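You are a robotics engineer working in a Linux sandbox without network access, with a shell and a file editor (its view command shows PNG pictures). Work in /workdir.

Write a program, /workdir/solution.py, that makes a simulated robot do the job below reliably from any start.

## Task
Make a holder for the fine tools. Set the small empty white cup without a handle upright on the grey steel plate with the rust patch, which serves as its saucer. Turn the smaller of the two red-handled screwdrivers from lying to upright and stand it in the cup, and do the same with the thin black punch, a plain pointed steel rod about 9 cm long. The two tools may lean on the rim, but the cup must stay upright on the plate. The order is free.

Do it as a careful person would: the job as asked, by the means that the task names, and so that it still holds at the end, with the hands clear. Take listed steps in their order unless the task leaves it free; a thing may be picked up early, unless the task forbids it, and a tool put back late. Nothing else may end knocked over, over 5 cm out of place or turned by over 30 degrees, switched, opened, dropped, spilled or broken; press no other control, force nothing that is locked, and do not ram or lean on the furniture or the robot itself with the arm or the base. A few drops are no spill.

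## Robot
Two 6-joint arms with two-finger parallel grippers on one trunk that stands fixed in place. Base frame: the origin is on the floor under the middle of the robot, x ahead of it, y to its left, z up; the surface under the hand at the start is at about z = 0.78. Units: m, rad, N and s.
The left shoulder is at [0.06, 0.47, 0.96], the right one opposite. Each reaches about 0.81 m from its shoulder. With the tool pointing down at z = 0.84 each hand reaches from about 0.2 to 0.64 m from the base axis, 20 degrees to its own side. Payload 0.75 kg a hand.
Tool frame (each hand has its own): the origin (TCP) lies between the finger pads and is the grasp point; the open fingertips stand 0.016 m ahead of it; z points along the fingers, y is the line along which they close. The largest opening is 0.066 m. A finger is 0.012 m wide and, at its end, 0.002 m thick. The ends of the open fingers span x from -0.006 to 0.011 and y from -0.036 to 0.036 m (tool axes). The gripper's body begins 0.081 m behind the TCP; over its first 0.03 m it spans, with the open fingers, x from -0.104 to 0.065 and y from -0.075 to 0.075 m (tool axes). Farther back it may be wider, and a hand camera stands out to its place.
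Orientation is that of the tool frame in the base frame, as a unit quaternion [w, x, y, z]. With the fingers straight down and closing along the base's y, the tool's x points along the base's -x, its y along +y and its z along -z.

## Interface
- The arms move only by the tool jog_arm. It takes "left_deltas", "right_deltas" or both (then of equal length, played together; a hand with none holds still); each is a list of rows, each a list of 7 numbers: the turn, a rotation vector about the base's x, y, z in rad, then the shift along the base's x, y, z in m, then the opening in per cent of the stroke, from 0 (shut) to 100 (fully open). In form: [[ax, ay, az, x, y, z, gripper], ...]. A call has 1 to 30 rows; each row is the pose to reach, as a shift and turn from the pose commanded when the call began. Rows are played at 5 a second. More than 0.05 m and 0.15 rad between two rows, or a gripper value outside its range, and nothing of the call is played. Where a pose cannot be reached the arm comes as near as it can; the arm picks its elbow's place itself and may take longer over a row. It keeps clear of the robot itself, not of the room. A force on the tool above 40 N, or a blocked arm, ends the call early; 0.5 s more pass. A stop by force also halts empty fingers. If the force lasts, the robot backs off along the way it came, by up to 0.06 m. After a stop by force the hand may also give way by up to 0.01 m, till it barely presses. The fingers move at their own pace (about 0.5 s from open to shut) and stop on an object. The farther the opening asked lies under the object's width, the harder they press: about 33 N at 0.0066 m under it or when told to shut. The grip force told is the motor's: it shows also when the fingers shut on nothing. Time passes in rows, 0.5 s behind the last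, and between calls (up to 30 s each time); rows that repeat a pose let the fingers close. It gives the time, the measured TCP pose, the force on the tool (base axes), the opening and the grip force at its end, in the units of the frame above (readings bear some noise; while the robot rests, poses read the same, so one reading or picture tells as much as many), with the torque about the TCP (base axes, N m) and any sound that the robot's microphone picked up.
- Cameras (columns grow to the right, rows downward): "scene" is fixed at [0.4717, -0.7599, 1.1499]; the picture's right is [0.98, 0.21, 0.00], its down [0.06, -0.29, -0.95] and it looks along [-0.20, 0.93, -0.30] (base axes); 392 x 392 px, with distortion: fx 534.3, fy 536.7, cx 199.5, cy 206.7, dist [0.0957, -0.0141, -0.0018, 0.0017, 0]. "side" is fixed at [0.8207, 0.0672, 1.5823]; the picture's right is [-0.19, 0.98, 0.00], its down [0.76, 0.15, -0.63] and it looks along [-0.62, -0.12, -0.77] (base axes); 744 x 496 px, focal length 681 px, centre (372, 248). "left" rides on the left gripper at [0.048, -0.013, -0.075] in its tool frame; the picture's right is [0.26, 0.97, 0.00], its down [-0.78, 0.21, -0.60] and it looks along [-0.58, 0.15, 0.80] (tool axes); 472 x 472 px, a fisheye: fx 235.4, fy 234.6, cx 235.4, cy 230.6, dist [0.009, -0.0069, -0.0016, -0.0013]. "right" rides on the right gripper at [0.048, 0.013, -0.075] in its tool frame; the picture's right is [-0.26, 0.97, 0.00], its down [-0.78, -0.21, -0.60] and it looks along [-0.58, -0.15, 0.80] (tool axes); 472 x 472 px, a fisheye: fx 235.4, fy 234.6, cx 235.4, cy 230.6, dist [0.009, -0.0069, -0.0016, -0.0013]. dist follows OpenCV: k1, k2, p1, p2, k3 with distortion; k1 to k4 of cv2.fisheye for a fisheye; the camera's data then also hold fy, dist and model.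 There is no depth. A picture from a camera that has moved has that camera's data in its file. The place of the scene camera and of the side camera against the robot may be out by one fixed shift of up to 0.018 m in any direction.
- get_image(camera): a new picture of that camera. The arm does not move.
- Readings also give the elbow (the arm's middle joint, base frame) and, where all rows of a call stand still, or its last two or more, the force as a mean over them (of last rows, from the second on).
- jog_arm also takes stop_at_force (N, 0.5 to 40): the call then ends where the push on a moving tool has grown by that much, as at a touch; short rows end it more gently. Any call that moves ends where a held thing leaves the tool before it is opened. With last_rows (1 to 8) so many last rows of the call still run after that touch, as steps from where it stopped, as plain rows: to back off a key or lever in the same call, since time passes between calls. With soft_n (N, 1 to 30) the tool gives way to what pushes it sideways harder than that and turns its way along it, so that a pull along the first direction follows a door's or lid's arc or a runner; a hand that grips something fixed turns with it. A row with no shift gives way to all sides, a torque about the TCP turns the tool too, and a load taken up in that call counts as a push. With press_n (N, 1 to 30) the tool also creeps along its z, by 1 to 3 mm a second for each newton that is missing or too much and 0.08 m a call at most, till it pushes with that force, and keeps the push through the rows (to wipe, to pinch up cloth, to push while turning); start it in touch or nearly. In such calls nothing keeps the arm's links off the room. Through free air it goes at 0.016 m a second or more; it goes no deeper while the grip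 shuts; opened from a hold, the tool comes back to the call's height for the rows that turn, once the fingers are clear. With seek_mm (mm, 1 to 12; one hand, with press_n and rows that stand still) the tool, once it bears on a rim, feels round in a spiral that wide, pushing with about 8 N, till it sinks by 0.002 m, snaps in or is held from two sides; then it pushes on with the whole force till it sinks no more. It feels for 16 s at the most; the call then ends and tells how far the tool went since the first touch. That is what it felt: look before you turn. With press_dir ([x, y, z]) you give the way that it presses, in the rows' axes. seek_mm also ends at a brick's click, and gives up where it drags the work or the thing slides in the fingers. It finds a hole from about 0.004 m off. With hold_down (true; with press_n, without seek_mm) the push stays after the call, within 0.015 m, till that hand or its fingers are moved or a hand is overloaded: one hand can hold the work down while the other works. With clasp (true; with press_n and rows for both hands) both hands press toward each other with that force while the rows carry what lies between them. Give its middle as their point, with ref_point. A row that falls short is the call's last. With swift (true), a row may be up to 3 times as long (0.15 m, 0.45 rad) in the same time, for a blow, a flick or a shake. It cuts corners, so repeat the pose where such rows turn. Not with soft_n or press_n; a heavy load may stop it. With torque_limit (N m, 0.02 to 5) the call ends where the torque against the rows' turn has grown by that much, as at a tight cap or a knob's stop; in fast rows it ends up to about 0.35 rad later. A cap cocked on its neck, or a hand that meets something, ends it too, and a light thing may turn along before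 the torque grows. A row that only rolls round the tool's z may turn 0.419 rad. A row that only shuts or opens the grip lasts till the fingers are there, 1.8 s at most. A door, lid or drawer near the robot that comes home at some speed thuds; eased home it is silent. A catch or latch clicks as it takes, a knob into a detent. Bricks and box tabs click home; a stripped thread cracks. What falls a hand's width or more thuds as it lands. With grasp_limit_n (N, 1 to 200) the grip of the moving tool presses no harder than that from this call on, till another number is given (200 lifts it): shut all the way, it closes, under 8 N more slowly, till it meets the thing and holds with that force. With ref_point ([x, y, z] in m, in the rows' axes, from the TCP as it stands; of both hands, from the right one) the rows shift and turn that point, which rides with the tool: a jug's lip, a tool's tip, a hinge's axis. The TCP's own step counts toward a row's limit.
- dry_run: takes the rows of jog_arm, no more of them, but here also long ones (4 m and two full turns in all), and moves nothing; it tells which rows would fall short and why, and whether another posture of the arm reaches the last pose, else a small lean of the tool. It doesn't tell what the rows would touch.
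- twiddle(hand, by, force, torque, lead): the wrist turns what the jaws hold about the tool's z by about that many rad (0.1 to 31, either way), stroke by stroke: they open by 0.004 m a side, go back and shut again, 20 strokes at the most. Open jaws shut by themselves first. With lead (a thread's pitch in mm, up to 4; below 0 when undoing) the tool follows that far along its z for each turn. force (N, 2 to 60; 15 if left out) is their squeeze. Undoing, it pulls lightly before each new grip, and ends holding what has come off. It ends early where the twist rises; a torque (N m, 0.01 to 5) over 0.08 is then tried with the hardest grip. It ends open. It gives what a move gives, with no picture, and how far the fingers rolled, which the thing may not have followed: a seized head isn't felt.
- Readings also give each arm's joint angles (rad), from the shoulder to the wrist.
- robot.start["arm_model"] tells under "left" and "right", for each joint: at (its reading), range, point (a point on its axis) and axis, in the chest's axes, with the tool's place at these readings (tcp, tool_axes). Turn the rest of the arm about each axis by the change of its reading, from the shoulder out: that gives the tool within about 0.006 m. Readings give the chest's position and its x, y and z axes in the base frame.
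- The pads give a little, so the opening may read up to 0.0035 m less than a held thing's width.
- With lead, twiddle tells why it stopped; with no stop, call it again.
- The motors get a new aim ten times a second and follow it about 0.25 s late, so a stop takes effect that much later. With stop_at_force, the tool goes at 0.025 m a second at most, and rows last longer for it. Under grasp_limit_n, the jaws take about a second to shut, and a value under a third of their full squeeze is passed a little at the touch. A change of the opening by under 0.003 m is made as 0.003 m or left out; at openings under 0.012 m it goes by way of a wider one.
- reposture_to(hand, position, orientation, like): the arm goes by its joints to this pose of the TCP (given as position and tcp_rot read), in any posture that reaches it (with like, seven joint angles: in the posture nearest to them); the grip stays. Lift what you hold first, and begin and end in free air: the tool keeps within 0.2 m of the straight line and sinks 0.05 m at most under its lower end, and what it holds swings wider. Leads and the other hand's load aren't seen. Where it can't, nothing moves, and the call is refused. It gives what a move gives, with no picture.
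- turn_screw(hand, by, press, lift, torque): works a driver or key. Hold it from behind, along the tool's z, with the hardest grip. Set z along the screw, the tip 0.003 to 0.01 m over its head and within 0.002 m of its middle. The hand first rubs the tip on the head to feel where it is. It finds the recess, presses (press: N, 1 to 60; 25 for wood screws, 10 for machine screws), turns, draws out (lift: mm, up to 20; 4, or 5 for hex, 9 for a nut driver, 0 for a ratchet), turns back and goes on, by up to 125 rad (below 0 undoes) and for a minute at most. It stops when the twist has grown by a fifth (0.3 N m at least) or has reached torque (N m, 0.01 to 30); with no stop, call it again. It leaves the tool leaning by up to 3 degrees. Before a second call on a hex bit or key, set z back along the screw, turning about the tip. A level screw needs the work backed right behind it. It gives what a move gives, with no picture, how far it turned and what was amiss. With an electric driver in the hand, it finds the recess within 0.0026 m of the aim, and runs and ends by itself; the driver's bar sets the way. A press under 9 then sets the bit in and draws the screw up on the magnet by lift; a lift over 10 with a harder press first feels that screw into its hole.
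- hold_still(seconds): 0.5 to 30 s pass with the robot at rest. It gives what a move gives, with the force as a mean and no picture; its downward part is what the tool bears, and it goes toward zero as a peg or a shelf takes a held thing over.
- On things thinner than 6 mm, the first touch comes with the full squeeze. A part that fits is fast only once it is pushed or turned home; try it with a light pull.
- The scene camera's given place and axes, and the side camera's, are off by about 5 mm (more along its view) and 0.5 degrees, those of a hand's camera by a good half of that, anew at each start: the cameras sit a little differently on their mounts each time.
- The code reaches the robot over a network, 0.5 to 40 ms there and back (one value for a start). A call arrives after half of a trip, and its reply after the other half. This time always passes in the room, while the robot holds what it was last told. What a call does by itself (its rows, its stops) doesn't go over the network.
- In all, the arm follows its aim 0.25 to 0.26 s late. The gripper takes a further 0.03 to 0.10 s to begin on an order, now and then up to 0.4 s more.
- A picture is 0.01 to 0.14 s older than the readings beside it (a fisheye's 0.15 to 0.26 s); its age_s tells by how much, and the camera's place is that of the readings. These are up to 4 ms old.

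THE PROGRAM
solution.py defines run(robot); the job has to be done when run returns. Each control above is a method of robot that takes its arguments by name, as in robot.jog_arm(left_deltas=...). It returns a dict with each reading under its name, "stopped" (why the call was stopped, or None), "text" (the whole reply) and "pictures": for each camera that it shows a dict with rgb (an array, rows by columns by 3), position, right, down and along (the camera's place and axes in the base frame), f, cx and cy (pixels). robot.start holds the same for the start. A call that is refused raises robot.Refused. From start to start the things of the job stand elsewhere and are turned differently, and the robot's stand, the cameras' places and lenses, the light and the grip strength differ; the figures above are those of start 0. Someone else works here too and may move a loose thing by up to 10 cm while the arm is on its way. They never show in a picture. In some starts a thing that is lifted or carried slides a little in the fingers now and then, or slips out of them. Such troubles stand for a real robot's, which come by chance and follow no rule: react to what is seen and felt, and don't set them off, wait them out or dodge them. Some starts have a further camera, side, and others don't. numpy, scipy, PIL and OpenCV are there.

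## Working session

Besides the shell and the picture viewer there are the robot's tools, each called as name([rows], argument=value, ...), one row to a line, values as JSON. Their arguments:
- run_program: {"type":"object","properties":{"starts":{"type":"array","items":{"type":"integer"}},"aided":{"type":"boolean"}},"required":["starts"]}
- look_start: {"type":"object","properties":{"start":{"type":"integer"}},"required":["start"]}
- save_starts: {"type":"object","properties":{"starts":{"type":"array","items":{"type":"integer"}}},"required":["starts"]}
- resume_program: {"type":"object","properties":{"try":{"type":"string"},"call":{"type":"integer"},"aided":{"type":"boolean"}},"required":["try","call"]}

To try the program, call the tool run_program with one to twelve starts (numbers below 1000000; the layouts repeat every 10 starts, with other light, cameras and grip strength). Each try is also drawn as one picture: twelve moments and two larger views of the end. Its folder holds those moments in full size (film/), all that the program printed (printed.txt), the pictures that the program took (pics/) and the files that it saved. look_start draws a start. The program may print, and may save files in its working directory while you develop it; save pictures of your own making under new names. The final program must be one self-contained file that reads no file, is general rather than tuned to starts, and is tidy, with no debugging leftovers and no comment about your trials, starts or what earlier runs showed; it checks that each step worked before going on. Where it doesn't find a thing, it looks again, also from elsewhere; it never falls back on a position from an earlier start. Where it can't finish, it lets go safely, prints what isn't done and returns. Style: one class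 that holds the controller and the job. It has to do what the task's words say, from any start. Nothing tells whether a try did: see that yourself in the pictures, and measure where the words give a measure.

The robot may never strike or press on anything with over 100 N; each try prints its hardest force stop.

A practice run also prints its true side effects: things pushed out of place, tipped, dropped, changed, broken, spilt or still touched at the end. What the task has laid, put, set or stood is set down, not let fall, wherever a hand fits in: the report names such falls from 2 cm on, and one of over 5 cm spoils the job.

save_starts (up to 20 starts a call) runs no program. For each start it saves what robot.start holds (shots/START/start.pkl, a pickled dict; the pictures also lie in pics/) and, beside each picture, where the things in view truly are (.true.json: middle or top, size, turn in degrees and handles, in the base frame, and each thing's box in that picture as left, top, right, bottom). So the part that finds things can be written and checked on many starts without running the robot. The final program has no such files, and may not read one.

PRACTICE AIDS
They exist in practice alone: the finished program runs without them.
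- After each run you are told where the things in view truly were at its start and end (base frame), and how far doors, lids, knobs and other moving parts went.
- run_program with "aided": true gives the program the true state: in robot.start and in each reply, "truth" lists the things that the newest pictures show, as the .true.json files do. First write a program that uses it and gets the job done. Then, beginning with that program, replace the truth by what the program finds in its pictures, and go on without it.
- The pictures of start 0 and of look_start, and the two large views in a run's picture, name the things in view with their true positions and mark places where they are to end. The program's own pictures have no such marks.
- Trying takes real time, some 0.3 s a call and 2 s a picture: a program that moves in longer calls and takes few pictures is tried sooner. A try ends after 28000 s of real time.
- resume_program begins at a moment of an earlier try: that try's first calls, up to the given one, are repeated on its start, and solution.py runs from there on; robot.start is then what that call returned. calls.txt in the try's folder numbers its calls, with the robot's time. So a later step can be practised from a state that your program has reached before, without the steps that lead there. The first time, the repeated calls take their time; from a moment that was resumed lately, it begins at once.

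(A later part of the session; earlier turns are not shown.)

```bash
cd /workdir && sed -n 1,420p src/c_job.py
```

```text
# --------------------------------------------------------------------------------------- job

FAST, SLOW, CREEP = 0.028, 0.012, 0.005  # m per row
ROOM_CELL, ROOM_HEIGHT = 0.01, 0.16
# Outlooks over the bench: x, y to the hand's own side, z, heading to its own side, tilt.
SURVEY = ((0.40, 0.30, 1.04, -20, 0), (0.38, 0.16, 0.99, -85, -12), (0.40, 0.08, 0.98, -35, 28),
          (0.36, 0.05, 0.98, -5, 0))
PARKED = (0.27, 0.40, 1.10, -20, 0)
# The quality that a fit needs: anywhere, and close to where the thing was seen before.
LEAST_QUALITY = {"cup": (0.68, 0.55), "plate": (0.62, 0.5), "punch": (0.75, 0.62),
                 "screwdriver": (0.75, 0.62)}
GRIP_WIDTH = {"cup": (0.044, 0.060), "punch": (0.003, 0.009), "screwdriver": (0.007, 0.014)}
CUP_GRIP_DEPTH = 0.018
TRIES = 6  # for each of the three steps


def cheapest(options):
    return min(options, key=lambda option: option.cost)


def clear_opening(name):
    """The opening at which the fingers pass a thing on both sides."""
    return STROKE if name == "cup" else 2 * TOOLS[name].radius + 0.014


class ToolHolderJob:
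    """Controls both arms and does the job.  A step that fails raises RuntimeError."""

    def __init__(self, robot):
        self.robot = robot
        self.reading = robot.start
        self.calibration = np.zeros(len(CALIBRATION_SPREAD))
        self.views = [make_view(robot.start["pictures"][hand], hand, robot.start) for hand in HANDS]
        self.ties = []
        self.mount = {}
        for view in self.views:
            tcp, axes = forward(view.hand, view.q)
            self.mount[view.hand] = (view.position - tcp) @ axes
        self.sag = {hand: JOINT_SAG.copy() for hand in HANDS}
        self.aim = {hand: self.joints(hand) + JOINT_SAG for hand in HANDS}
        self.opening = {hand: STROKE for hand in HANDS}
        self.held = {}  # hand: the thing in it, with marks in the tool frame
        self.room = np.stack([bench_grid(ROOM_CELL, BENCH_Z + height)
                              for height in np.arange(0.02, ROOM_HEIGHT, ROOM_CELL)], 2)
        self.seen_clear = np.zeros(self.room.shape[:3], bool)
        self.seen_mat = np.zeros(self.room.shape[:2], bool)
        self.unknown = None
        self.bench_front = None
        self.things = {}  # name: where it was seen last
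        self.lifted = set()  # tools that may be in the cup
        self.stood = {}  # name: a tool seen standing in the cup

    # ------------------------------------------------------------------------------ the arms

    def joints(self, hand):
        return read_joints(self.reading, hand)

    def offsets(self, hand):
        return hand_errors(self.calibration, hand)[0]

    def pose_at(self, hand, q):
        """The true pose of the TCP at the motor angles q."""
        position, axes = forward(hand, q + self.offsets(hand))
        return position - self.calibration[-1] * UP, axes

    def pose(self, hand):
        """The true pose of the TCP now."""
        q = self.joints(hand)
        position, axes = corrected(hand, q, self.offsets(hand),
                                   np.array(self.reading[hand + "_position"]), forward(hand, q)[1])
        return position - self.calibration[-1] * UP, axes

    def solve(self, hand, position, axes, slack=0.0):
        """Motor angles for a true pose, or None where the arm can't take it."""
        q = inverse(hand, position + self.calibration[-1] * UP, axes)
        if q is None:
            return None
        q = q - self.offsets(hand)
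        return q if np.all(q > JOINT_LOW - slack) and np.all(q < JOINT_HIGH + slack) else None

    def line(self, hand, q, position, axes, step):
        """Motor angles along the straight way from q to a pose, or None."""
        start, start_axes = self.pose_at(hand, q)
        rotvec = turn_between(start_axes, axes)
        count = int(max(np.linalg.norm(position - start) / step,
                        np.linalg.norm(rotvec) / (4 * step))) + 1
        path = [q]
        for share in np.arange(1, count + 1) / count:
            path.append(self.solve(hand, start + share * (position - start),
                                   turn(share * rotvec) @ start_axes, slack=0.05))
            if path[-1] is None or np.abs(path[-1] - path[-2]).max() > 0.5:
                return None
        return path[1:]

    def swing(self, hand, q, position, axes, step):
        """Like line, but the wrist's joints turn evenly, which keeps them off their limits."""
        goal = self.solve(hand, position, axes, slack=0.05)
        if goal is None:
            return None
        offsets = self.offsets(hand)
        start, end = forward(hand, q + offsets)[0], forward(hand, goal + offsets)[0]
        count = int(max(np.linalg.norm(end - start), np.abs(goal - q).max() / 4.3) / step) + 1
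        path = []
        for share in np.arange(1, count) / count:
            even = q + share * (goal - q)
            exact = inverse_position(hand, start + share * (end - start), even + offsets)
            usable = exact is not None and exact[2] - offsets[2] > JOINT_LOW[2]
            path.append(exact - offsets if usable else even)
        return path + [goal]

    def follow(self, hand, path, opening=None, rest=1):
        """Plays a path of motor angles, each joint commanded ahead of it by its friction."""
        if opening is not None:
            self.opening[hand] = opening
        start = self.joints(hand)
        aims, lead, mark, way = [self.aim[hand]], self.aim[hand] - start, start, np.zeros(6)
        for q in path:
            moving = np.abs(q - mark) > 0.002
            way = np.where(moving, np.sign(q - mark), way)
            mark = np.where(moving, q, mark)
            aim = q + np.where(way != 0, self.sag[hand] + way * JOINT_FRICTION, lead)
            (a, a_axes), (b, b_axes) = forward(hand, aims[-1]), forward(hand, aim)
            parts = int(max(np.linalg.norm(b - a) / 0.04,
                            np.linalg.norm(turn_between(a_axes, b_axes)) / 0.135)) + 1
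            aims += list(np.linspace(aims[-1], aim, parts + 1)[1:])
        self.play(hand, aims[1:] + aims[-1:] * rest)
        if np.linalg.norm(forward(hand, path[-1])[0] - self.reading[hand + "_position"]) > 0.035:
            self.aim[hand] = self.joints(hand) + self.sag[hand]
            raise RuntimeError(f"the {hand} arm fell short")
        lag = self.aim[hand] - self.joints(hand) - way * JOINT_FRICTION
        sag = np.clip(lag, JOINT_SAG - 0.03, JOINT_SAG + 0.03)
        self.sag[hand] += 0.7 * (way != 0) * (sag - self.sag[hand])

    def play(self, hand, aims):
        """Sends commanded joint angles to the robot as rows of TCP poses."""
        percent = float(np.clip(100 * self.opening[hand] / STROKE, 0, 100))
        for first in range(0, len(aims), 30):
            origin, origin_axes = forward(hand, self.aim[hand])
            poses = [forward(hand, aim) for aim in aims[first:first + 30]]
            rows = [np.r_[turn_between(origin_axes, axes), position - origin, percent].tolist()
                    for position, axes in poses]
            try:
                self.reading = self.robot.jog_arm(**{hand + "_deltas": rows})
            except self.robot.Refused as refusal:
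                raise RuntimeError(f"a move of the {hand} arm was refused: {refusal}") from None
            self.aim[hand] = aims[first:first + 30][-1]
            if self.reading["stopped"]:
                self.aim[hand] = self.joints(hand)
                raise RuntimeError(f"the {hand} arm {self.reading['stopped']}")

    def grip(self, hand, opening):
        """Sets the fingers and returns the opening that they come to."""
        self.opening[hand] = opening
        self.play(hand, [self.aim[hand]] * 4)
        return self.reading[hand + "_opening"]

    def move(self, hand, position, axes, step=SLOW, opening=None):
        path = self.line(hand, self.joints(hand), position, axes, step)
        if path is None:
            raise RuntimeError(f"the {hand} arm has no straight way to {position.round(3)}")
        self.follow(hand, path, opening)

    def settle(self, hand, position, axes, tolerance=0.002):
        """Corrects the pose till the TCP is within tolerance of position."""
        for _ in range(4):
            if np.linalg.norm(self.pose(hand)[0] - position) < tolerance:
                return
            self.move(hand, position, axes, CREEP)

    def rise(self, hand, height, step=SLOW):
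        """Lifts the hand; at the end of its reach it draws back as it goes."""
        position, axes = self.pose(hand)
        back = unit(at_height(SHOULDER[hand] - position, 0))
        for retreat in (0.0, 0.2, 0.5, 1.0):
            path = self.line(hand, self.joints(hand), position + height * (UP + retreat * back),
                             axes, step)
            if path is not None:
                return self.follow(hand, path)
        raise RuntimeError(f"the {hand} arm can't rise")

    def body(self, hand, opening=0.0):
        """Points that outline a hand and what it holds, in the tool frame."""
        points = hand_points(max(self.reading[hand + "_opening"], opening))
        held = self.held.get(hand)
        if held is None:
            return points
        return np.concatenate([points, solid("cup", held.marks) if held.name == "cup"
                               else np.linspace(*held.marks, 6)])

    def travel(self, hand, position, axes, opening=None, step=FAST):
        """Brings the hand to a pose by the lowest way that keeps it and its load clear."""
        q = self.joints(hand)
        start, start_axes = self.pose_at(hand, q)
        body, routes = self.body(hand, opening or 0), []
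        for height in (0.0, 0.88, 0.92, 0.96, 1.0, 1.06):
            if 0 < height <= min(start[2], position[2]):
                continue
            above = at_height(position, max(height, position[2]))
            path = [q]
            if height > start[2]:
                path = self.line(hand, q, at_height(start, height), start_axes, step)
            across = path and self.swing(hand, path[-1], above, axes, step)
            down = across and self.line(hand, across[-1], position, axes, step)
            if down:
                path = path + across + down
                poses = [self.pose_at(hand, joints) for joints in path]
                cost = sum(self.crowding(body @ frame.T + at) for at, frame in poses)
                routes.append((cost + 0.1 * len(path), path))
        if not routes:
            raise RuntimeError(f"the {hand} arm has no way to {position.round(3)}")
        self.follow(hand, min(routes, key=lambda route: route[0])[1], opening)

    def outlook(self, hand, x, y, z, heading, tilt):
        side = SIDE[hand]
        return np.array([x, side * y, z]), hand_axes(np.radians(side * heading), np.radians(tilt))

    def is_parked(self, hand):
        return np.linalg.norm(self.pose(hand)[0] - self.outlook(hand, *PARKED)[0]) < 0.04

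    def park(self, hand):
        if not self.is_parked(hand):
            self.travel(hand, *self.outlook(hand, *PARKED))

    def make_way_for(self, hand):
        self.park(HANDS[1 - HANDS.index(hand)])

    def strain(self, hand, *poses):
        """How awkward the worst of these poses is: near a limit, or with the forearm rolled far."""
        postures = [self.solve(hand, *pose) for pose in poses]
        if any(q is None for q in postures):
            return np.inf
        return max(8 * np.clip(0.3 - np.minimum(q - JOINT_LOW, JOINT_HIGH - q), 0, None).sum()
                   + 0.3 * abs(q[3]) + 0.1 * abs(q[5]) for q in postures)

    # ------------------------------------------------------------------------------ the room

    def look(self, hand):
        """Takes a picture, improves the calibration with it and notes the free room it shows."""
        picture = self.robot.get_image(camera=hand)["pictures"][hand]
        view = make_view(picture, hand, self.reading)
        view.position, view.axes = camera_pose(view, self.calibration)
        self.views.append(view)
        if self.bench_front is not None:
            view.texture = mat_texture(view, bench_grid(TEXTURE_CELL, BENCH_Z))
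            partners = sorted(self.views[:-1],
                              key=lambda other: -(other.texture[1] * view.texture[1]).sum())[:3]
            self.calibrate([(view, other) for other in partners], 0.015)
            self.note_room(view)
        return view

    def calibrate(self, pairs, reach):
        grid = bench_grid(TEXTURE_CELL, BENCH_Z)
        for view in {id(view): view for pair in pairs for view in pair}.values():
            view.texture = mat_texture(view, grid)
        for first, second in pairs:
            points = match_textures(first.texture, second.texture, grid, reach)
            if points is not None:
                self.ties.append(tie_views(first, second, points))
        if self.ties:
            self.calibration = fit_calibration(self.ties, self.calibration)
        for view in self.views:
            view.position, view.axes = camera_pose(view, self.calibration)

    def note_room(self, view):
        """A place is free if the mat, or the gap before the bench, is seen through it."""
        below = hit_level(view.position, self.room - view.position, BENCH_Z)
        before = (below[..., 0] < self.bench_front + 0.01) & (self.room[..., 2] < view.position[2])
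        self.seen_mat |= sample(view, view.mat, bench_grid(ROOM_CELL, BENCH_Z)) > 0.9
        self.note_clear((sample(view, view.mat, self.room) > 0.9)
                        | (before & (sample(view, view.free, self.room) > 0.9))
                        | (self.room[..., 0] < self.bench_front))

    def note_clear(self, places):
        self.seen_clear |= places
        self.unknown = uniform_filter((~self.seen_clear).astype(np.float32), 3) ** 2

    def crowding(self, points, mind_cup=True):
        """A penalty for points of a hand that come near the stand, the cup or unknown room."""
        x, z = points[:, 0], points[:, 2]
        cost = 5.0 * ((x < STAND_FRONT + 0.012) & (z < STAND_TOP + 0.022)).sum()
        cost += 5.0 * (z < BENCH_Z - 0.004).sum()
        if mind_cup and "cup" in self.things:
            rim = self.things["cup"].marks[1]
            top = rim[2] + (0.035 if self.lifted else 0.012)
            cost += 5.0 * ((gap(points, rim) < CUP_RADIUS + 0.022) & (z < top)).sum()
        if self.unknown is None:
            return cost + (z < BENCH_Z + ROOM_HEIGHT).sum()
        cells = np.round((points - self.room[0, 0, 0]) / ROOM_CELL).astype(int)
        cells = cells[np.all((cells >= 0) & (cells < self.unknown.shape), axis=1)]
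        return cost + 0.5 * self.unknown[tuple(cells.T)].sum()

    def survey(self):
        """Looks over the bench with both hands, calibrates, and finds the things."""
        for hand in HANDS:
            self.make_way_for(hand)
            for outlook in SURVEY:
                self.travel(hand, *self.outlook(hand, *outlook))
                self.look(hand)
        for reach in (0.045, 0.025, 0.008):
            self.ties = []
            self.calibrate(list(combinations(self.views, 2)), reach)
        grid = bench_grid(TEXTURE_CELL, BENCH_Z)
        cover = np.max([view.texture[1] for view in self.views], axis=0).mean(1)
        self.bench_front = grid[np.argmax(cover > 0.5 * cover.max()), 0, 0] - 0.005
        for view in self.views:
            self.note_room(view)
        for name in LEAST_QUALITY:
            self.pick_out(name, self.views[2:])

    def pick_out(self, name, views, leniency=0.0):
        """Notes the thing's best fit in these views, if there is one; sharp views count more."""
        fits = [(thing.quality - 80 * footprint(view, thing.marks[0]), thing) for view in views
                if (thing := self.spot(name, view, leniency=leniency))]
        if fits:
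            self.things[name] = max(fits, key=lambda fit: fit[0])[1]

    def spot(self, name, view, around=None, radius=0.0, leniency=0.0):
        """Looks for a thing in a view, within radius of around or anywhere."""
        hidden = [solid(held.name, self.in_base(hand, held.marks))
                  for hand, held in self.held.items()]
        if name != "cup" and "cup" in self.things:
            hidden.append(solid("cup", self.things["cup"].marks))
        if name == "cup":
            thing = find_cup(view, around, radius, hidden)
        elif name == "plate":
            thing = find_plate(view, around, radius, hidden)
        else:
            thing = find_lying_tool(view, name, around, radius, hidden, self.things.get("plate"))
        least = LEAST_QUALITY[name][around is not None and radius < 0.03] - leniency
        return thing if thing and thing.quality > least else None

    def update(self, name, view):
        """Measures a thing anew in a view; returns how far it has moved, inf if it isn't seen."""
        old = self.things[name]
        new = (self.spot(name, view, old.marks.mean(0), 0.15)
               or self.spot(name, view, old.marks.mean(0), 0.015))
        if new is None:
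            return np.inf
        self.things[name] = new
        if name == "plate":
            self.note_clear(over_plate(new, self.room))
        return np.linalg.norm(new.marks - old.marks, axis=1).max()

    def vantage(self, hand, target, sight, tilts, distances, used=()):
        """The handiest pose that shows target along sight (tool frame), and not from a used place."""
        body, now, options = self.body(hand, self.opening[hand]), self.joints(hand), []
        for swivel, (i, tilt), (j, distance) in product(range(-90, 91, 15), enumerate(tilts),
                                                        enumerate(distances)):
            axes = hand_axes(bearing(target - SHOULDER[hand]) + np.radians(swivel),
                             np.radians(tilt))
            camera = target - distance * axes @ unit(np.array(sight))
            position = camera - axes @ self.mount[hand]
            cost = self.strain(hand, (position, axes)) + 0.6 * (i + j) + self.is_parked(hand)
            if cost < np.inf:
                cost += self.crowding(body @ axes.T + position)
                cost += 0.3 * np.abs(self.solve(hand, position, axes) - now).max()
                cost += sum(8 * ramp(np.linalg.norm(camera - view.position), 0.1, 0) for view in used)
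            options.append(SimpleNamespace(cost=cost, hand=hand, position=position, axes=axes))
        return cheapest(options)

    def look_down_at(self, target, distance=0.16, used=()):
        """Takes a close picture of a place from above with the handier of the two empty hands."""
        pose = cheapest(self.vantage(hand, target, (-0.13, 0, 1), (8, 18, -2, 30, 45),
                                     distance + np.array([0, 0.04, 0.1]), used) for hand in HANDS)
        if pose.cost == np.inf:
            raise RuntimeError(f"no hand gets a view of {target.round(3)}")
        self.make_way_for(pose.hand)
        self.travel(pose.hand, pose.position, pose.axes, STROKE)
        return self.look(pose.hand)

    def search(self, name):
        """Looks over the whole bench again for a thing."""
        self.things.pop(name, None)
        views = []
        for hand in sorted(HANDS, key=self.is_parked):
            self.make_way_for(hand)
            for outlook in SURVEY:
                self.travel(hand, *self.outlook(hand, *outlook), STROKE)
                views.append(self.look(hand))
            self.pick_out(name, views[-len(SURVEY):])
            if name in self.things:
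                return
        self.pick_out(name, views, leniency=0.15)
        if name not in self.things:
            raise RuntimeError(f"the {name} was not found")

    def locate(self, name):
        """Finds a thing wherever it is now, and returns a close view of it."""
        used = []
        for distance in (0.16, 0.24, 0.18, None, 0.16, 0.20):
            if distance is None or name not in self.things:
                self.search(name)
            used.append(self.look_down_at(self.things[name].marks[-1 if name == "cup" else slice(None)]
                                          .reshape(-1, 3).mean(0), distance or 0.16, used))
            change = self.update(name, used[-1])
            if change < 0.025:
                return used[-1]
            if change < np.inf:
                used = []
        del self.things[name]
        raise RuntimeError(f"no clear view of the {name}")

    # ------------------------------------------------------------------------------ grasping

    def in_base(self, hand, points):
        position, axes = self.pose(hand)
        return position + points @ axes.T

    def approach(self, name, plan, heights, opening):
        """Lowers an open hand over a thing while pictures confirm its place; returns the grasp."""
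        for _ in range(5):
            grasp = plan()
            if grasp.cost == np.inf:
                raise RuntimeError(f"no hand can take the {name} as it is placed")
            hand = grasp.hand
            self.make_way_for(hand)
            self.travel(hand, grasp.position + heights[0] * UP, grasp.axes, STROKE)
            change = self.update(name, self.look(hand))
```

```bash
cd /workdir && sed -n '421,$p' src/c_job.py; cat src/z_dev.py; cat build.sh
```

```text
            checked = plan(grasp.choice) if change < 0.012 else None
            if checked and checked.cost < grasp.cost + 3:
                self.opening[hand] = opening
                self.play(hand, [self.aim[hand]] * 2)
                self.move(hand, checked.position + heights[1] * UP, checked.axes, 0.008)
                change = self.update(name, self.look(hand))
                checked = plan(grasp.choice) if change < 0.006 else None
                if checked and checked.cost < np.inf:
                    self.settle(hand, checked.position + heights[1] * UP, checked.axes)
                    return checked
                self.rise(hand, 0.04)
            if change == np.inf:
                self.locate(name)
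        raise RuntimeError(f"the {name} did not stay in view")

    def holds(self, hand, name):
        low, high = GRIP_WIDTH[name]
        return low < self.reading[hand + "_opening"] < high

    def take(self, hand, name):
        """Notes a thing as held, as it was last seen."""
        position, axes = self.pose(hand)
        self.held[hand] = thing_at((self.things[name].marks - position) @ axes, name=name)

    def update_held(self, hand, view):
        """Measures the held thing anew; returns how far its lower end has slid in the hand."""
        held, (position, axes) = self.held[hand], self.pose(hand)
        if not self.holds(hand, held.name):
            raise RuntimeError(f"the {held.name} slipped out of the fingers")
        if held.name == "cup":
            found = find_held_cup(view, self.in_base(hand, held.marks)[1])
            found.marks = (found.marks - position) @ axes
        else:
            found = find_held_tool(view, held.name, held.marks, position, axes)
        if found.quality < 0.45:
            return 0.0
        slid, held.marks = np.linalg.norm(found.marks - held.marks, axis=1).max(), found.marks
        return slid

    def let_go(self, hand):
        """Opens the fingers just clear of the held thing and notes where that is."""
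        held = self.held.pop(hand)
        self.things[held.name] = thing_at(self.in_base(hand, held.marks))
        self.grip(hand, clear_opening(held.name))

    # ------------------------------------------------------------------------------- the cup

    def cup_seat(self):
        """Where on the plate the cup's base goes: a little toward the arm with the longer way."""
        plate = self.things["plate"]
        centre = plate.marks[0]
        far = max(SHOULDER.values(), key=lambda shoulder: gap(shoulder, centre))
        shift = unit(at_height(far - centre, 0)) * np.clip(gap(far, centre) - 0.74, 0, 0.015)
        limit = np.r_[PLATE_SIZE / 2 - CUP_RADIUS - 0.008, 0]
        return centre + plate.axes @ np.clip(shift @ plate.axes, -limit, limit)

    def cup_is_seated(self):
        base, rim = self.things["cup"].marks
        return (over_plate(self.things["plate"], rim, CUP_RADIUS - 0.002)
                and gap(base, rim) < 0.011)

    def plan_cup_grasp(self, choice=None):
        (base, rim), seat, body = self.things["cup"].marks, self.cup_seat(), hand_points(STROKE)
        upright = aligning(UP, rim - base) if gap(base, rim) > 0.006 else np.eye(3)
        position, target = rim - CUP_GRIP_DEPTH * upright[:, 2], seat + (CUP_HEIGHT - CUP_GRIP_DEPTH) * UP
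        plans = []
        for hand, tilt, swivel in ([choice] if choice else
                                   product(HANDS, (12, 0, 22, 32, 42), range(-90, 91, 15))):
            axes, seat_axes = [
                hand_axes(bearing(place - SHOULDER[hand]) + np.radians(swivel), np.radians(tilt))
                for place in (base, seat)]
            axes = upright @ axes
            cost = self.strain(hand, (position, axes), (position + 0.06 * UP, axes),
                               (target, seat_axes), (target + 0.06 * UP, seat_axes))
            if cost < np.inf:
                cost += 0.03 * abs(tilt - 10) + 0.01 * abs(swivel)
                cost += self.crowding(body @ axes.T + position + 0.02 * UP, mind_cup=False)
                cost += sum(3 * ramp(abs((tool.marks[0] - rim) @ axes[:, 1]), 0.01, 0.025)
                            for tool in self.stood.values())
            plans.append(SimpleNamespace(cost=cost, hand=hand, position=position, axes=axes,
                                         seat_axes=seat_axes, choice=(hand, tilt, swivel)))
        return cheapest(plans)

    def cup_pose(self, hand, axes, place):
        """The pose near these axes in which the held cup stands upright on a place."""
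        base, rim = self.held[hand].marks
        if gap(axes @ rim, axes @ base) > 0.002:
            axes = aligning(axes @ (rim - base), UP) @ axes
        return place - axes @ base, axes

    def carry_cup(self, hand, axes, place):
        """Brings the held cup, low and slowly, to just over a place."""
        position, axes = self.cup_pose(hand, axes, at_height(place, BENCH_Z + 0.021))
        self.travel(hand, position, axes, step=SLOW)
        self.settle(hand, position, axes, 0.003)

    def lower_cup(self, hand, axes, place):
        position, axes = self.cup_pose(hand, axes, place)
        self.move(hand, position - 0.002 * UP, axes, 0.003)
        self.let_go(hand)
        self.rise(hand, 0.055, 0.007)

    def set_cup_on_plate(self):
        grasp = self.approach("cup", self.plan_cup_grasp, (0.06, 0.04), STROKE)
        hand, axes = grasp.hand, grasp.axes
        self.move(hand, grasp.position, axes, CREEP)
        self.settle(hand, grasp.position, axes, 0.003)
        if self.update("cup", self.look(hand)) > 0.006:
            raise RuntimeError("the cup is not between the fingers")
        self.grip(hand, 0.0)
        if not self.holds(hand, "cup"):
            raise RuntimeError("the fingers did not close on the cup")
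        self.take(hand, "cup")
        origin = self.held[hand].origin = self.things.pop("cup").marks[0]
        self.note_clear(gap(self.room, origin) < CUP_RADIUS + 0.02)
        self.move(hand, grasp.position + (BENCH_Z + 0.021 - origin[2]) * UP, axes, CREEP)
        self.update_held(hand, self.look(hand))
        for _ in range(4):
            self.carry_cup(hand, grasp.seat_axes, self.cup_seat())
            view = self.look(hand)
            slid, moved = self.update_held(hand, view), self.update("plate", view)
            if moved == np.inf:
                raise RuntimeError("the plate is not under the cup")
            if slid < 0.004 and moved < 0.005:
                return self.lower_cup(hand, grasp.seat_axes, self.cup_seat())
        raise RuntimeError("the cup did not come to rest over the plate")

    # ----------------------------------------------------------------------------- the tools

    def plan_tool_grasp(self, name, choice=None):
        """A pinch near the butt, best with the tip on the camera's side, so it can point down."""
        (butt, tip), kind = self.things[name].marks, TOOLS[name]
        body, way, plans = hand_points(clear_opening(name)), unit(tip - butt), []
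        pinch = butt + kind.grip_in * way
        for hand, sense, lean in [choice] if choice else product(HANDS, (1, -1), kind.leans):
            axes = hand_axes(bearing(-sense * way), -np.radians(lean))
            position = at_height(pinch - FINGERTIP * axes[:, 2],
                                 pinch[2] - kind.radius - (body @ axes[2]).min())
            cost = self.strain(hand, (position, axes), (position + 0.05 * UP, axes))
            if cost < np.inf:
                stand = self.plan_stand(hand, name, (np.array([butt, tip]) - position) @ axes)
                cost += self.crowding(body @ axes.T + position) + 0.7 * kind.leans.index(lean)
                cost += min(stand.cost, 25)
            plans.append(SimpleNamespace(cost=cost, hand=hand, position=position, axes=axes,
                                         choice=(hand, sense, lean)))
        return cheapest(plans)

    def plan_stand(self, hand, name, marks):
        """The pose in which a tool, held with these marks, stands in the cup clear of the other."""
        rim, radius = self.things["cup"].marks[1], TOOLS[name].radius
        body, way = hand_points(clear_opening(name)), unit(marks[1] - marks[0])
        feet = rim - (CUP_HEIGHT - CUP_FLOOR - 0.002) * UP + np.concatenate(
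            [r * level(np.arange(0, 2 * np.pi, np.pi / 8)) for r in (0, 0.005, 0.01, 0.014)])
        best = SimpleNamespace(cost=np.inf)
        for swivel, lean in product(range(-75, 76, 15), (10, 4, -4, -10)):
            heading = bearing(rim - SHOULDER[hand]) + np.radians(swivel)
            axes = hand_axes(heading, np.arctan2(way[0], way[2]) - np.radians(lean))
            shafts = feet[:, None] - np.linspace(0, CUP_HEIGHT, 8)[:, None] * (axes @ way)
            room = CUP_BORE - gap(shafts, rim).max(1)
            for other, tool in self.stood.items():
                ends = tool.marks * [1, 1, 0]
                room = np.minimum(room, 0.004 + segment_distance(feet * [1, 1, 0], *ends))
                room = np.minimum(room, segment_distance(shafts, *tool.marks).min(1)
                                  - TOOLS[other].radius)
            merit = np.minimum(room - radius, 0.010) - 0.1 * gap(feet, rim)
            position = feet[merit.argmax()] - axes @ marks[1]
            cost = self.strain(hand, (position, axes), (position + (CUP_HEIGHT + 0.012) * UP, axes))
            if cost < best.cost:
                points = body @ axes.T + position
                cost += self.crowding(points, mind_cup=False) + 0.05 * (10 - lean)
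                cost += 500 * (0.010 - merit.max())
                cost += sum(4 * ramp(gap(points, tool.marks[0]).min(), 0.018, 0.008)
                            for tool in self.stood.values())
                if cost < best.cost:
                    best = SimpleNamespace(cost=cost, position=position, axes=axes)
        return best

    def touch_down(self, hand, position, axes):
        """Lowers the fingertips till the bench holds them back, then takes the load off them."""
        self.move(hand, position + 0.006 * UP, axes, CREEP)
        self.settle(hand, position + 0.006 * UP, axes)
        sag, over = self.sag[hand].copy(), self.joints(hand)
        for depth in (0.002, 0.0045, 0.007):
            self.move(hand, position - depth * UP, axes, 0.003)
            self.sag[hand] = sag.copy()
            if self.pose(hand)[0][2] > position[2] - depth + 0.002:
                break
        q = self.joints(hand)
        self.play(hand, [q + sag + 0.7 * np.sign(over - q) * JOINT_FRICTION] * 2)

    def pick_tool(self, name):
        """Takes a lying tool by its butt, lifts it and returns the hand."""
        if name not in self.things or name in self.lifted:
            self.locate(name)
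        grasp = self.approach(name, lambda choice=None: self.plan_tool_grasp(name, choice),
                              (0.05, 0.016), clear_opening(name))
        hand = grasp.hand
        self.touch_down(hand, grasp.position, grasp.axes)
        self.grip(hand, 0.0)
        if not self.holds(hand, name) or self.update(name, self.look(hand)) > 0.009:
            self.grip(hand, clear_opening(name))
            raise RuntimeError(f"the fingers did not close on the butt of the {name}")
        self.take(hand, name)
        self.lifted.add(name)
        self.rise(hand, 0.035, 0.007)
        self.update_held(hand, self.look(hand))
        return hand

    def lay_down(self, hand):
        """Lays the held tool on free mat between the arms, handy for the arm nearer the cup."""
        held, places = self.held[hand], bench_grid(ROOM_CELL, BENCH_Z)
        free = self.seen_mat.copy()
        for name, thing in self.things.items():
            if name != held.name:
                free &= gap(places, thing.marks.mean(0)) > (0.07 if name == "plate" else 0.045)
        room = ROOM_CELL * cv2.distanceTransform(free.astype(np.uint8), cv2.DIST_L2, 5)
        merit = np.minimum(room, 0.06) - 0.1 * gap(places, (self.bench_front + 0.08, 0.03, 0))
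        place = places[np.unravel_index(merit.argmax(), merit.shape)]
        cup = self.things["cup"].marks[0] if "cup" in self.things else place
        handy = unit(at_height(min(SHOULDER.values(), key=lambda at: gap(at, cup)) - place, 0))
        way, body, options = unit(held.marks[1] - held.marks[0]), self.body(hand), []
        tilt = np.clip(np.arctan(-way[2] / way[0]), -0.45, 0.8)
        for heading in np.radians(np.arange(0, 360, 15)):
            axes = hand_axes(heading, tilt)
            lowest = min((body @ axes[2]).min(), (held.marks @ axes[2]).min() - TOOLS[held.name].radius)
            position = at_height(place - axes @ held.marks.mean(0), BENCH_Z - lowest)
            cost = self.strain(hand, (position, axes), (position + 0.03 * UP, axes))
            cost += self.crowding(body @ axes.T + position) - 2 * handy @ axes @ way
            options.append(SimpleNamespace(cost=cost, position=position, axes=axes))
        pose = cheapest(options)
        self.travel(hand, pose.position + 0.03 * UP, pose.axes)
        self.move(hand, pose.position, pose.axes, CREEP)
        self.let_go(hand)
        self.rise(hand, 0.05)

    def aim_at_cup(self, hand, name):
        """Holds the tool over its place in the cup; returns the pose in which it stands there."""
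        pose = self.vantage(hand, self.things["cup"].marks[1], (-0.12, -0.28 * SIDE[hand], 1),
                            (35, 45, 55), (0.17, 0.20, 0.24))
        if pose.cost < np.inf:
            self.travel(hand, pose.position, pose.axes)
            view = self.look(hand)
            self.update_held(hand, view)
            if self.update("cup", view) == np.inf or not self.cup_is_seated():
                raise RuntimeError("the cup is not where it was on the plate")
        for _ in range(4):
            stand = self.plan_stand(hand, name, self.held[hand].marks)
            if stand.cost == np.inf:
                break
            above = stand.position + (CUP_HEIGHT + (0.022 if self.stood else 0.012)) * UP
            self.travel(hand, above, stand.axes)
            self.settle(hand, above, stand.axes)
            if self.update_held(hand, self.look(hand)) < 0.005:
                return stand
        raise RuntimeError(f"the {name} can't be held over the cup")

    def stand_tool(self, name):
        hand = self.pick_tool(name)
        if self.plan_stand(hand, name, self.held[hand].marks).cost > 25:
            return self.lay_down(hand)
        stand = self.aim_at_cup(hand, name)
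        self.move(hand, stand.position, stand.axes, CREEP)
        view, rim = self.look(hand), self.things["cup"].marks[1]
        cup = find_cup(view, rim, 0.012, (), least_seen=0.25)
        if cup is None or cup.quality < 0.3 or gap(cup.marks[1], rim) > 0.012:
            raise RuntimeError(f"the {name} is not in the cup")
        self.let_go(hand)
        self.move(hand, stand.position + 0.02 * UP - 0.03 * stand.axes[:, 2], stand.axes, CREEP)
        self.rise(hand, 0.035)

    # ------------------------------------------------------------------------------- the job

    def inspect(self):
        """Finds out from close by where cup and plate are and which tools stand in the cup."""
        views = [self.locate("cup")]
        self.stood = {}
        while True:
            for name in self.lifted - set(self.stood):
                tool = find_standing_tool(views[-1], name, self.things["cup"])
                if tool.quality > 0.35:
                    self.stood[name] = tool
            if len(self.stood) == len(self.lifted) or len(views) == 2:
                break
            views.append(self.look_down_at(self.things["cup"].marks[1], used=views))
            self.update("cup", views[-1])
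        if "plate" not in self.things or self.update("plate", views[-1]) > 0.01:
            self.locate("plate")

    def steps_left(self):
        seated = {"cup", "plate"} <= set(self.things) and self.cup_is_seated()
        return ["cup"] * (not seated) + [name for name in TOOLS if name not in self.stood]

    def free_hands(self):
        """After a failed step: sets down what is still held and lifts the hands clear."""
        for hand in HANDS:
            held = self.held.get(hand)
            if held and not self.holds(hand, held.name):
                self.let_go(hand)
            elif held and held.name == "cup":
                axes = self.pose(hand)[1]
                self.carry_cup(hand, axes, held.origin)
                self.lower_cup(hand, axes, held.origin)
            elif held:
                self.rise(hand, 0.09 if self.in_base(hand, held.marks)[:, 2].max() > 0.85 else 0.02)
                self.lay_down(hand)
            elif self.opening[hand] == 0:
                self.grip(hand, min(self.reading[hand + "_opening"] + 0.014, STROKE))
            if self.pose(hand)[0][2] < 0.91:
                self.rise(hand, 0.06)

    def attempt(self, step, *args):
        """Runs a step and tells whether it went through."""
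        try:
            step(*args)
            return True
        except RuntimeError as trouble:
            print(f"{step.__name__}: {trouble}")
            return False

    def run(self):
        tries, todo = dict.fromkeys(("cup", "inspect", *TOOLS), 0), ["cup", *TOOLS]
        surveyed = any(self.attempt(self.survey) for _ in range(3))
        while surveyed and tries["inspect"] < 3:
            if not any(self.attempt(self.free_hands) for _ in range(3)):
                break
            if not self.attempt(self.inspect):
                tries["inspect"] += 1
                continue
            todo = self.steps_left()
            doable = [name for name in (["cup"] if "cup" in todo else todo) if tries[name] < TRIES]
            if not doable:
                break
            tries[doable[0]] += 1
            if doable[0] == "cup":
                self.attempt(self.set_cup_on_plate)
            else:
                self.attempt(self.stand_tool, doable[0])
        for hand in HANDS:
            self.attempt(self.park, hand)
        for name in todo:
            print("Not done: the", name, "is not", "on the plate." if name == "cup" else "in the cup.")
        if not todo:
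            print("Done: the cup is on the plate and both tools stand in it.")


def run(robot):
    ToolHolderJob(robot).run()


# ======== development only
import pickle as _pk, traceback as _tb, time as _tm, builtins as _bi
_LOG=[]
def dbg(*a): _LOG.append(' '.join(str(np.round(x,4)) if isinstance(x,(np.ndarray,float)) else str(x) for x in a))
def print(*a): dbg('>>>',*a); _bi.print(' '.join(map(str,a))[:110])
class _Rec:
    def __init__(s,r): s.r=r; s.start=r.start; s.Refused=r.Refused; s.calls=[]; s.truth={}; s.note(r.start)
    def note(s,o):
        for t in o.get('truth',[]): s.truth[t['name']]=t
    def __getattr__(s,n):
        f=getattr(s.r,n)
        def g(**k):
            o=f(**k); s.note(o); s.calls.append((n,k,o))
            x=[l for l in o['text'].split('\n') if not l.startswith(('left_','right_','chest','t:','stops so far')) and 'joints allow' not in l]
            if n!='get_image' and (x or o.get('stopped')): dbg('  !!',len(s.calls),n,x)
            return o
        return g
_JOB=[]
def _n(): return len(_JOB[0].robot.calls)
def _wrap(name,show=None):
    f=getattr(ToolHolderJob,name)
    def g(self,*a,**k):
        r=f(self,*a,**k)
        dbg(len(self.robot.calls),name,*show(self,a,r))
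        return r
    g.__name__=name
    setattr(ToolHolderJob,name,g)
def _wrapf(name):
    f=globals()[name]
    def g(*a,**k):
        r=f(*a,**k)
        dbg('     ',name,[x for x in a if isinstance(x,(str,float))],r and (round(float(r.quality),2),r.marks.round(4).tolist()))
        return r
    globals()[name]=g
for _f in('find_cup','find_held_cup','find_plate','find_lying_tool','find_held_tool','find_standing_tool'): _wrapf(_f)
def _err(s,a,r):
    p,R=s.pose(a[0]); return [a[0],a[1].round(3),'err',((p-a[1])*1000).round(1),np.degrees(turn_between(a[2],R)).round(1),'F',s.reading[a[0]+'_contact_force'],'t',s.reading['t']]
for _f in('move','travel','touch_down'): _wrap(_f,_err)
_NM={'cup':'soap cup','plate':'steel plate','punch':'centre punch','screwdriver':'small screwdriver'}
_wrap('grip',lambda s,a,r:[a,r,s.reading[a[0]+'_grip_force']])
_wrap('look',lambda s,a,r:[a,'ties',len(s.ties),'dz',round(s.calibration[-1]*1000,1),'op',s.reading[a[0]+'_opening']])
_wrap('approach',lambda s,a,r:[a[0],r.choice,float(r.cost)])
_wrap('update',lambda s,a,r:[a[0],float(r),'truth',s.robot.truth.get(_NM[a[0]],{}).get('centre')])
_wrap('update_held',lambda s,a,r:[s.held[a[0]].name,float(r),'mid',s.in_base(a[0],s.held[a[0]].marks).mean(0),'truth',s.robot.truth.get(_NM[s.held[a[0]].name],{}).get('centre')])
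_wrap('aim_at_cup',lambda s,a,r:[a,float(r.cost),'foot',s.in_base(a[0],s.held[a[0]].marks)[1]-s.things['cup'].marks[1]])
_wrap('inspect',lambda s,a,r:[s.steps_left()])
_wrap('survey',lambda s,a,r:[len(s.ties),s.bench_front,np.degrees(s.offsets('left')).round(1),np.degrees(s.offsets('right')).round(1),{k:(v.marks.mean(0).round(3).tolist(),round(float(v.quality),2)) for k,v in s.things.items()}])
def run(robot):
    r=_Rec(robot); job=None; t0=_tm.process_time()
    try:
        job=ToolHolderJob(r); _JOB[:]=[job]; job.run()
    except Exception: dbg(_tb.format_exc()); _bi.print(_tb.format_exc()[-150:])
    dbg('cpu',_tm.process_time()-t0)
    open('dbg.txt','w').write('\n'.join(_LOG)+'\n')
    _pk.dump((robot.start,r.calls,job.calibration),open('rec.pkl','wb'))
#!/bin/bash
cd /workdir
cat src/a_geom.py src/b_see.py src/c_job.py > core.py
case $1 in
 final) cp core.py solution.py;;
 aid) { cat core.py; echo "AID=True"; cat src/z_dev.py; } > solution.py;;
 *) { cat core.py; echo "AID=False"; cat src/z_dev.py; } > solution.py;;
esac
python3 -c "import ast;ast.parse(open('solution.py').read())"
```

```bash
cd /workdir && ./build.sh dev && ls runs
```

```text
002_start0
003_start0
003_start19
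003_start7
004_start0
005_start1
005_start2
005_start3
005_start4
005_start5
```

run_program(starts=[0], aided=true)

```text
start 0: the program ran to its end; ended at 300 s after 148 calls; force stops 0; side effects: none; picture: runs/006_start0/film.png
truly, at the start (base frame, m): soap cup middle [0.462, -0.246, 0.815], turned 119.0 degrees; steel plate middle [0.465, -0.08, 0.784], turned -90.0 degrees; small screwdriver middle [0.389, 0.256, 0.786], turned -128.0 degrees; centre punch middle [0.355, -0.034, 0.783], turned 145.0 degrees; tailstock handwheel middle [0.376, 0.312, 0.883], turned to -0.0 degrees (shut 0.0, open 360.0); drill lever middle [0.686, -0.395, 1.043], turned to -0.0 degrees (shut 0.0, open 72.0); large screwdriver middle [0.394, 0.193, 0.792], turned -112.0 degrees; emery stick middle [0.541, -0.355, 0.785], turned 85.0 degrees; drill switch middle [0.689, -0.35, 0.972], turned to 0.0 degrees (shut 0.0, open 24.0); t-handle key middle [0.445, 0.135, 0.784], turned -35.0 degrees; drill quill middle [0.72, -0.35, 0.948], slid to -0.0 (shut 0.0, open 0.036); hand file middle [0.588, -0.364, 0.791], turned 94.0 degrees; black lever middle [0.455, 0.202, 0.787], turned -162.0 degrees; socket screw middle [0.439, 0.214, 0.783], turned 71.0 degrees; feed handwheel middle [0.312, 0.33, 0.815], turned to 0.0 degrees (shut 0.0, open 360.0); wooden mallet middle [0.49, 0.096, 0.811], turned -90.0 degrees
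truly, at the end (base frame, m): soap cup middle [0.465, -0.086, 0.823], turned 123.0 degrees; steel plate middle [0.465, -0.08, 0.784], turned -90.0 degrees; small screwdriver middle [0.47, -0.077, 0.862], turned -22.0 degrees; centre punch middle [0.467, -0.089, 0.83], turned -25.0 degrees; tailstock handwheel middle [0.376, 0.312, 0.883], turned to -0.0 degrees (shut 0.0, open 360.0); cross slide middle [0.322, 0.443, 0.849], slid to -0.0 (shut -0.022, open 0.009); first chuck jaw middle [0.384, 0.53, 0.898], slid to 0.0 (shut 0.0, open 0.004); swarf tangle middle [0.33, 0.398, 0.829], turned -90.0 degrees; lathe chuck middle [0.376, 0.545, 0.885], turned to 0.0 degrees (shut 0.0, open 360.0); cross slide handwheel middle [0.234, 0.453, 0.827], turned to -0.0 degrees (shut 0.0, open 360.0); lathe carriage middle [0.316, 0.453, 0.825], slid to 0.0 (shut -0.066, open 0.018); feed handwheel middle [0.312, 0.33, 0.815], turned to 0.0 degrees (shut 0.0, open 360.0); barrel plug middle [0.485, 0.407, 0.785], turned -46.0 degrees; large screwdriver middle [0.394, 0.193, 0.792], turned -112.0 degrees; wedge clamp middle [0.5, 0.5, 0.783], turned -90.0 degrees; spare motor middle [0.542, 0.251, 0.828], turned -118.0 degrees
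truly, parts that move: tailstock handwheel turns from 0 (shut) to 360 (open) degrees: -0 at the start, -0 to -0 on the way, -0 at the end; drill lever turns from 0 (shut) to 72 (open) degrees: -0 at the start, -0 to -0 on the way, -0 at the end; drill switch turns from 0 (shut) to 24 (open) degrees: 0 at the start, 0 to 0 on the way, 0 at the end; drill quill slides from 0 (shut) to 36 (open) mm: -0 at the start, -0 to -0 on the way, -0 at the end; feed handwheel turns from 0 (shut) to 360 (open) degrees: 0 at the start, 0 to 0 on the way, 0 at the end; motor shaft turns from 0 (shut) to 360 (open) degrees: -0 at the start, -0 to -0 on the way, -0 at the end; cross slide slides from -22 (shut) to 9 (open) mm: -0 at the start, -0 to -0 on the way, -0 at the end; first chuck jaw slides from 0 (shut) to 4 (open) mm: 0 at the start, 0 to 0 on the way, 0 at the end
stand_tool: the left arm fell short
free_hands: the left arm fell short
Done: the cup is on the plate and both tools stand in it.
```

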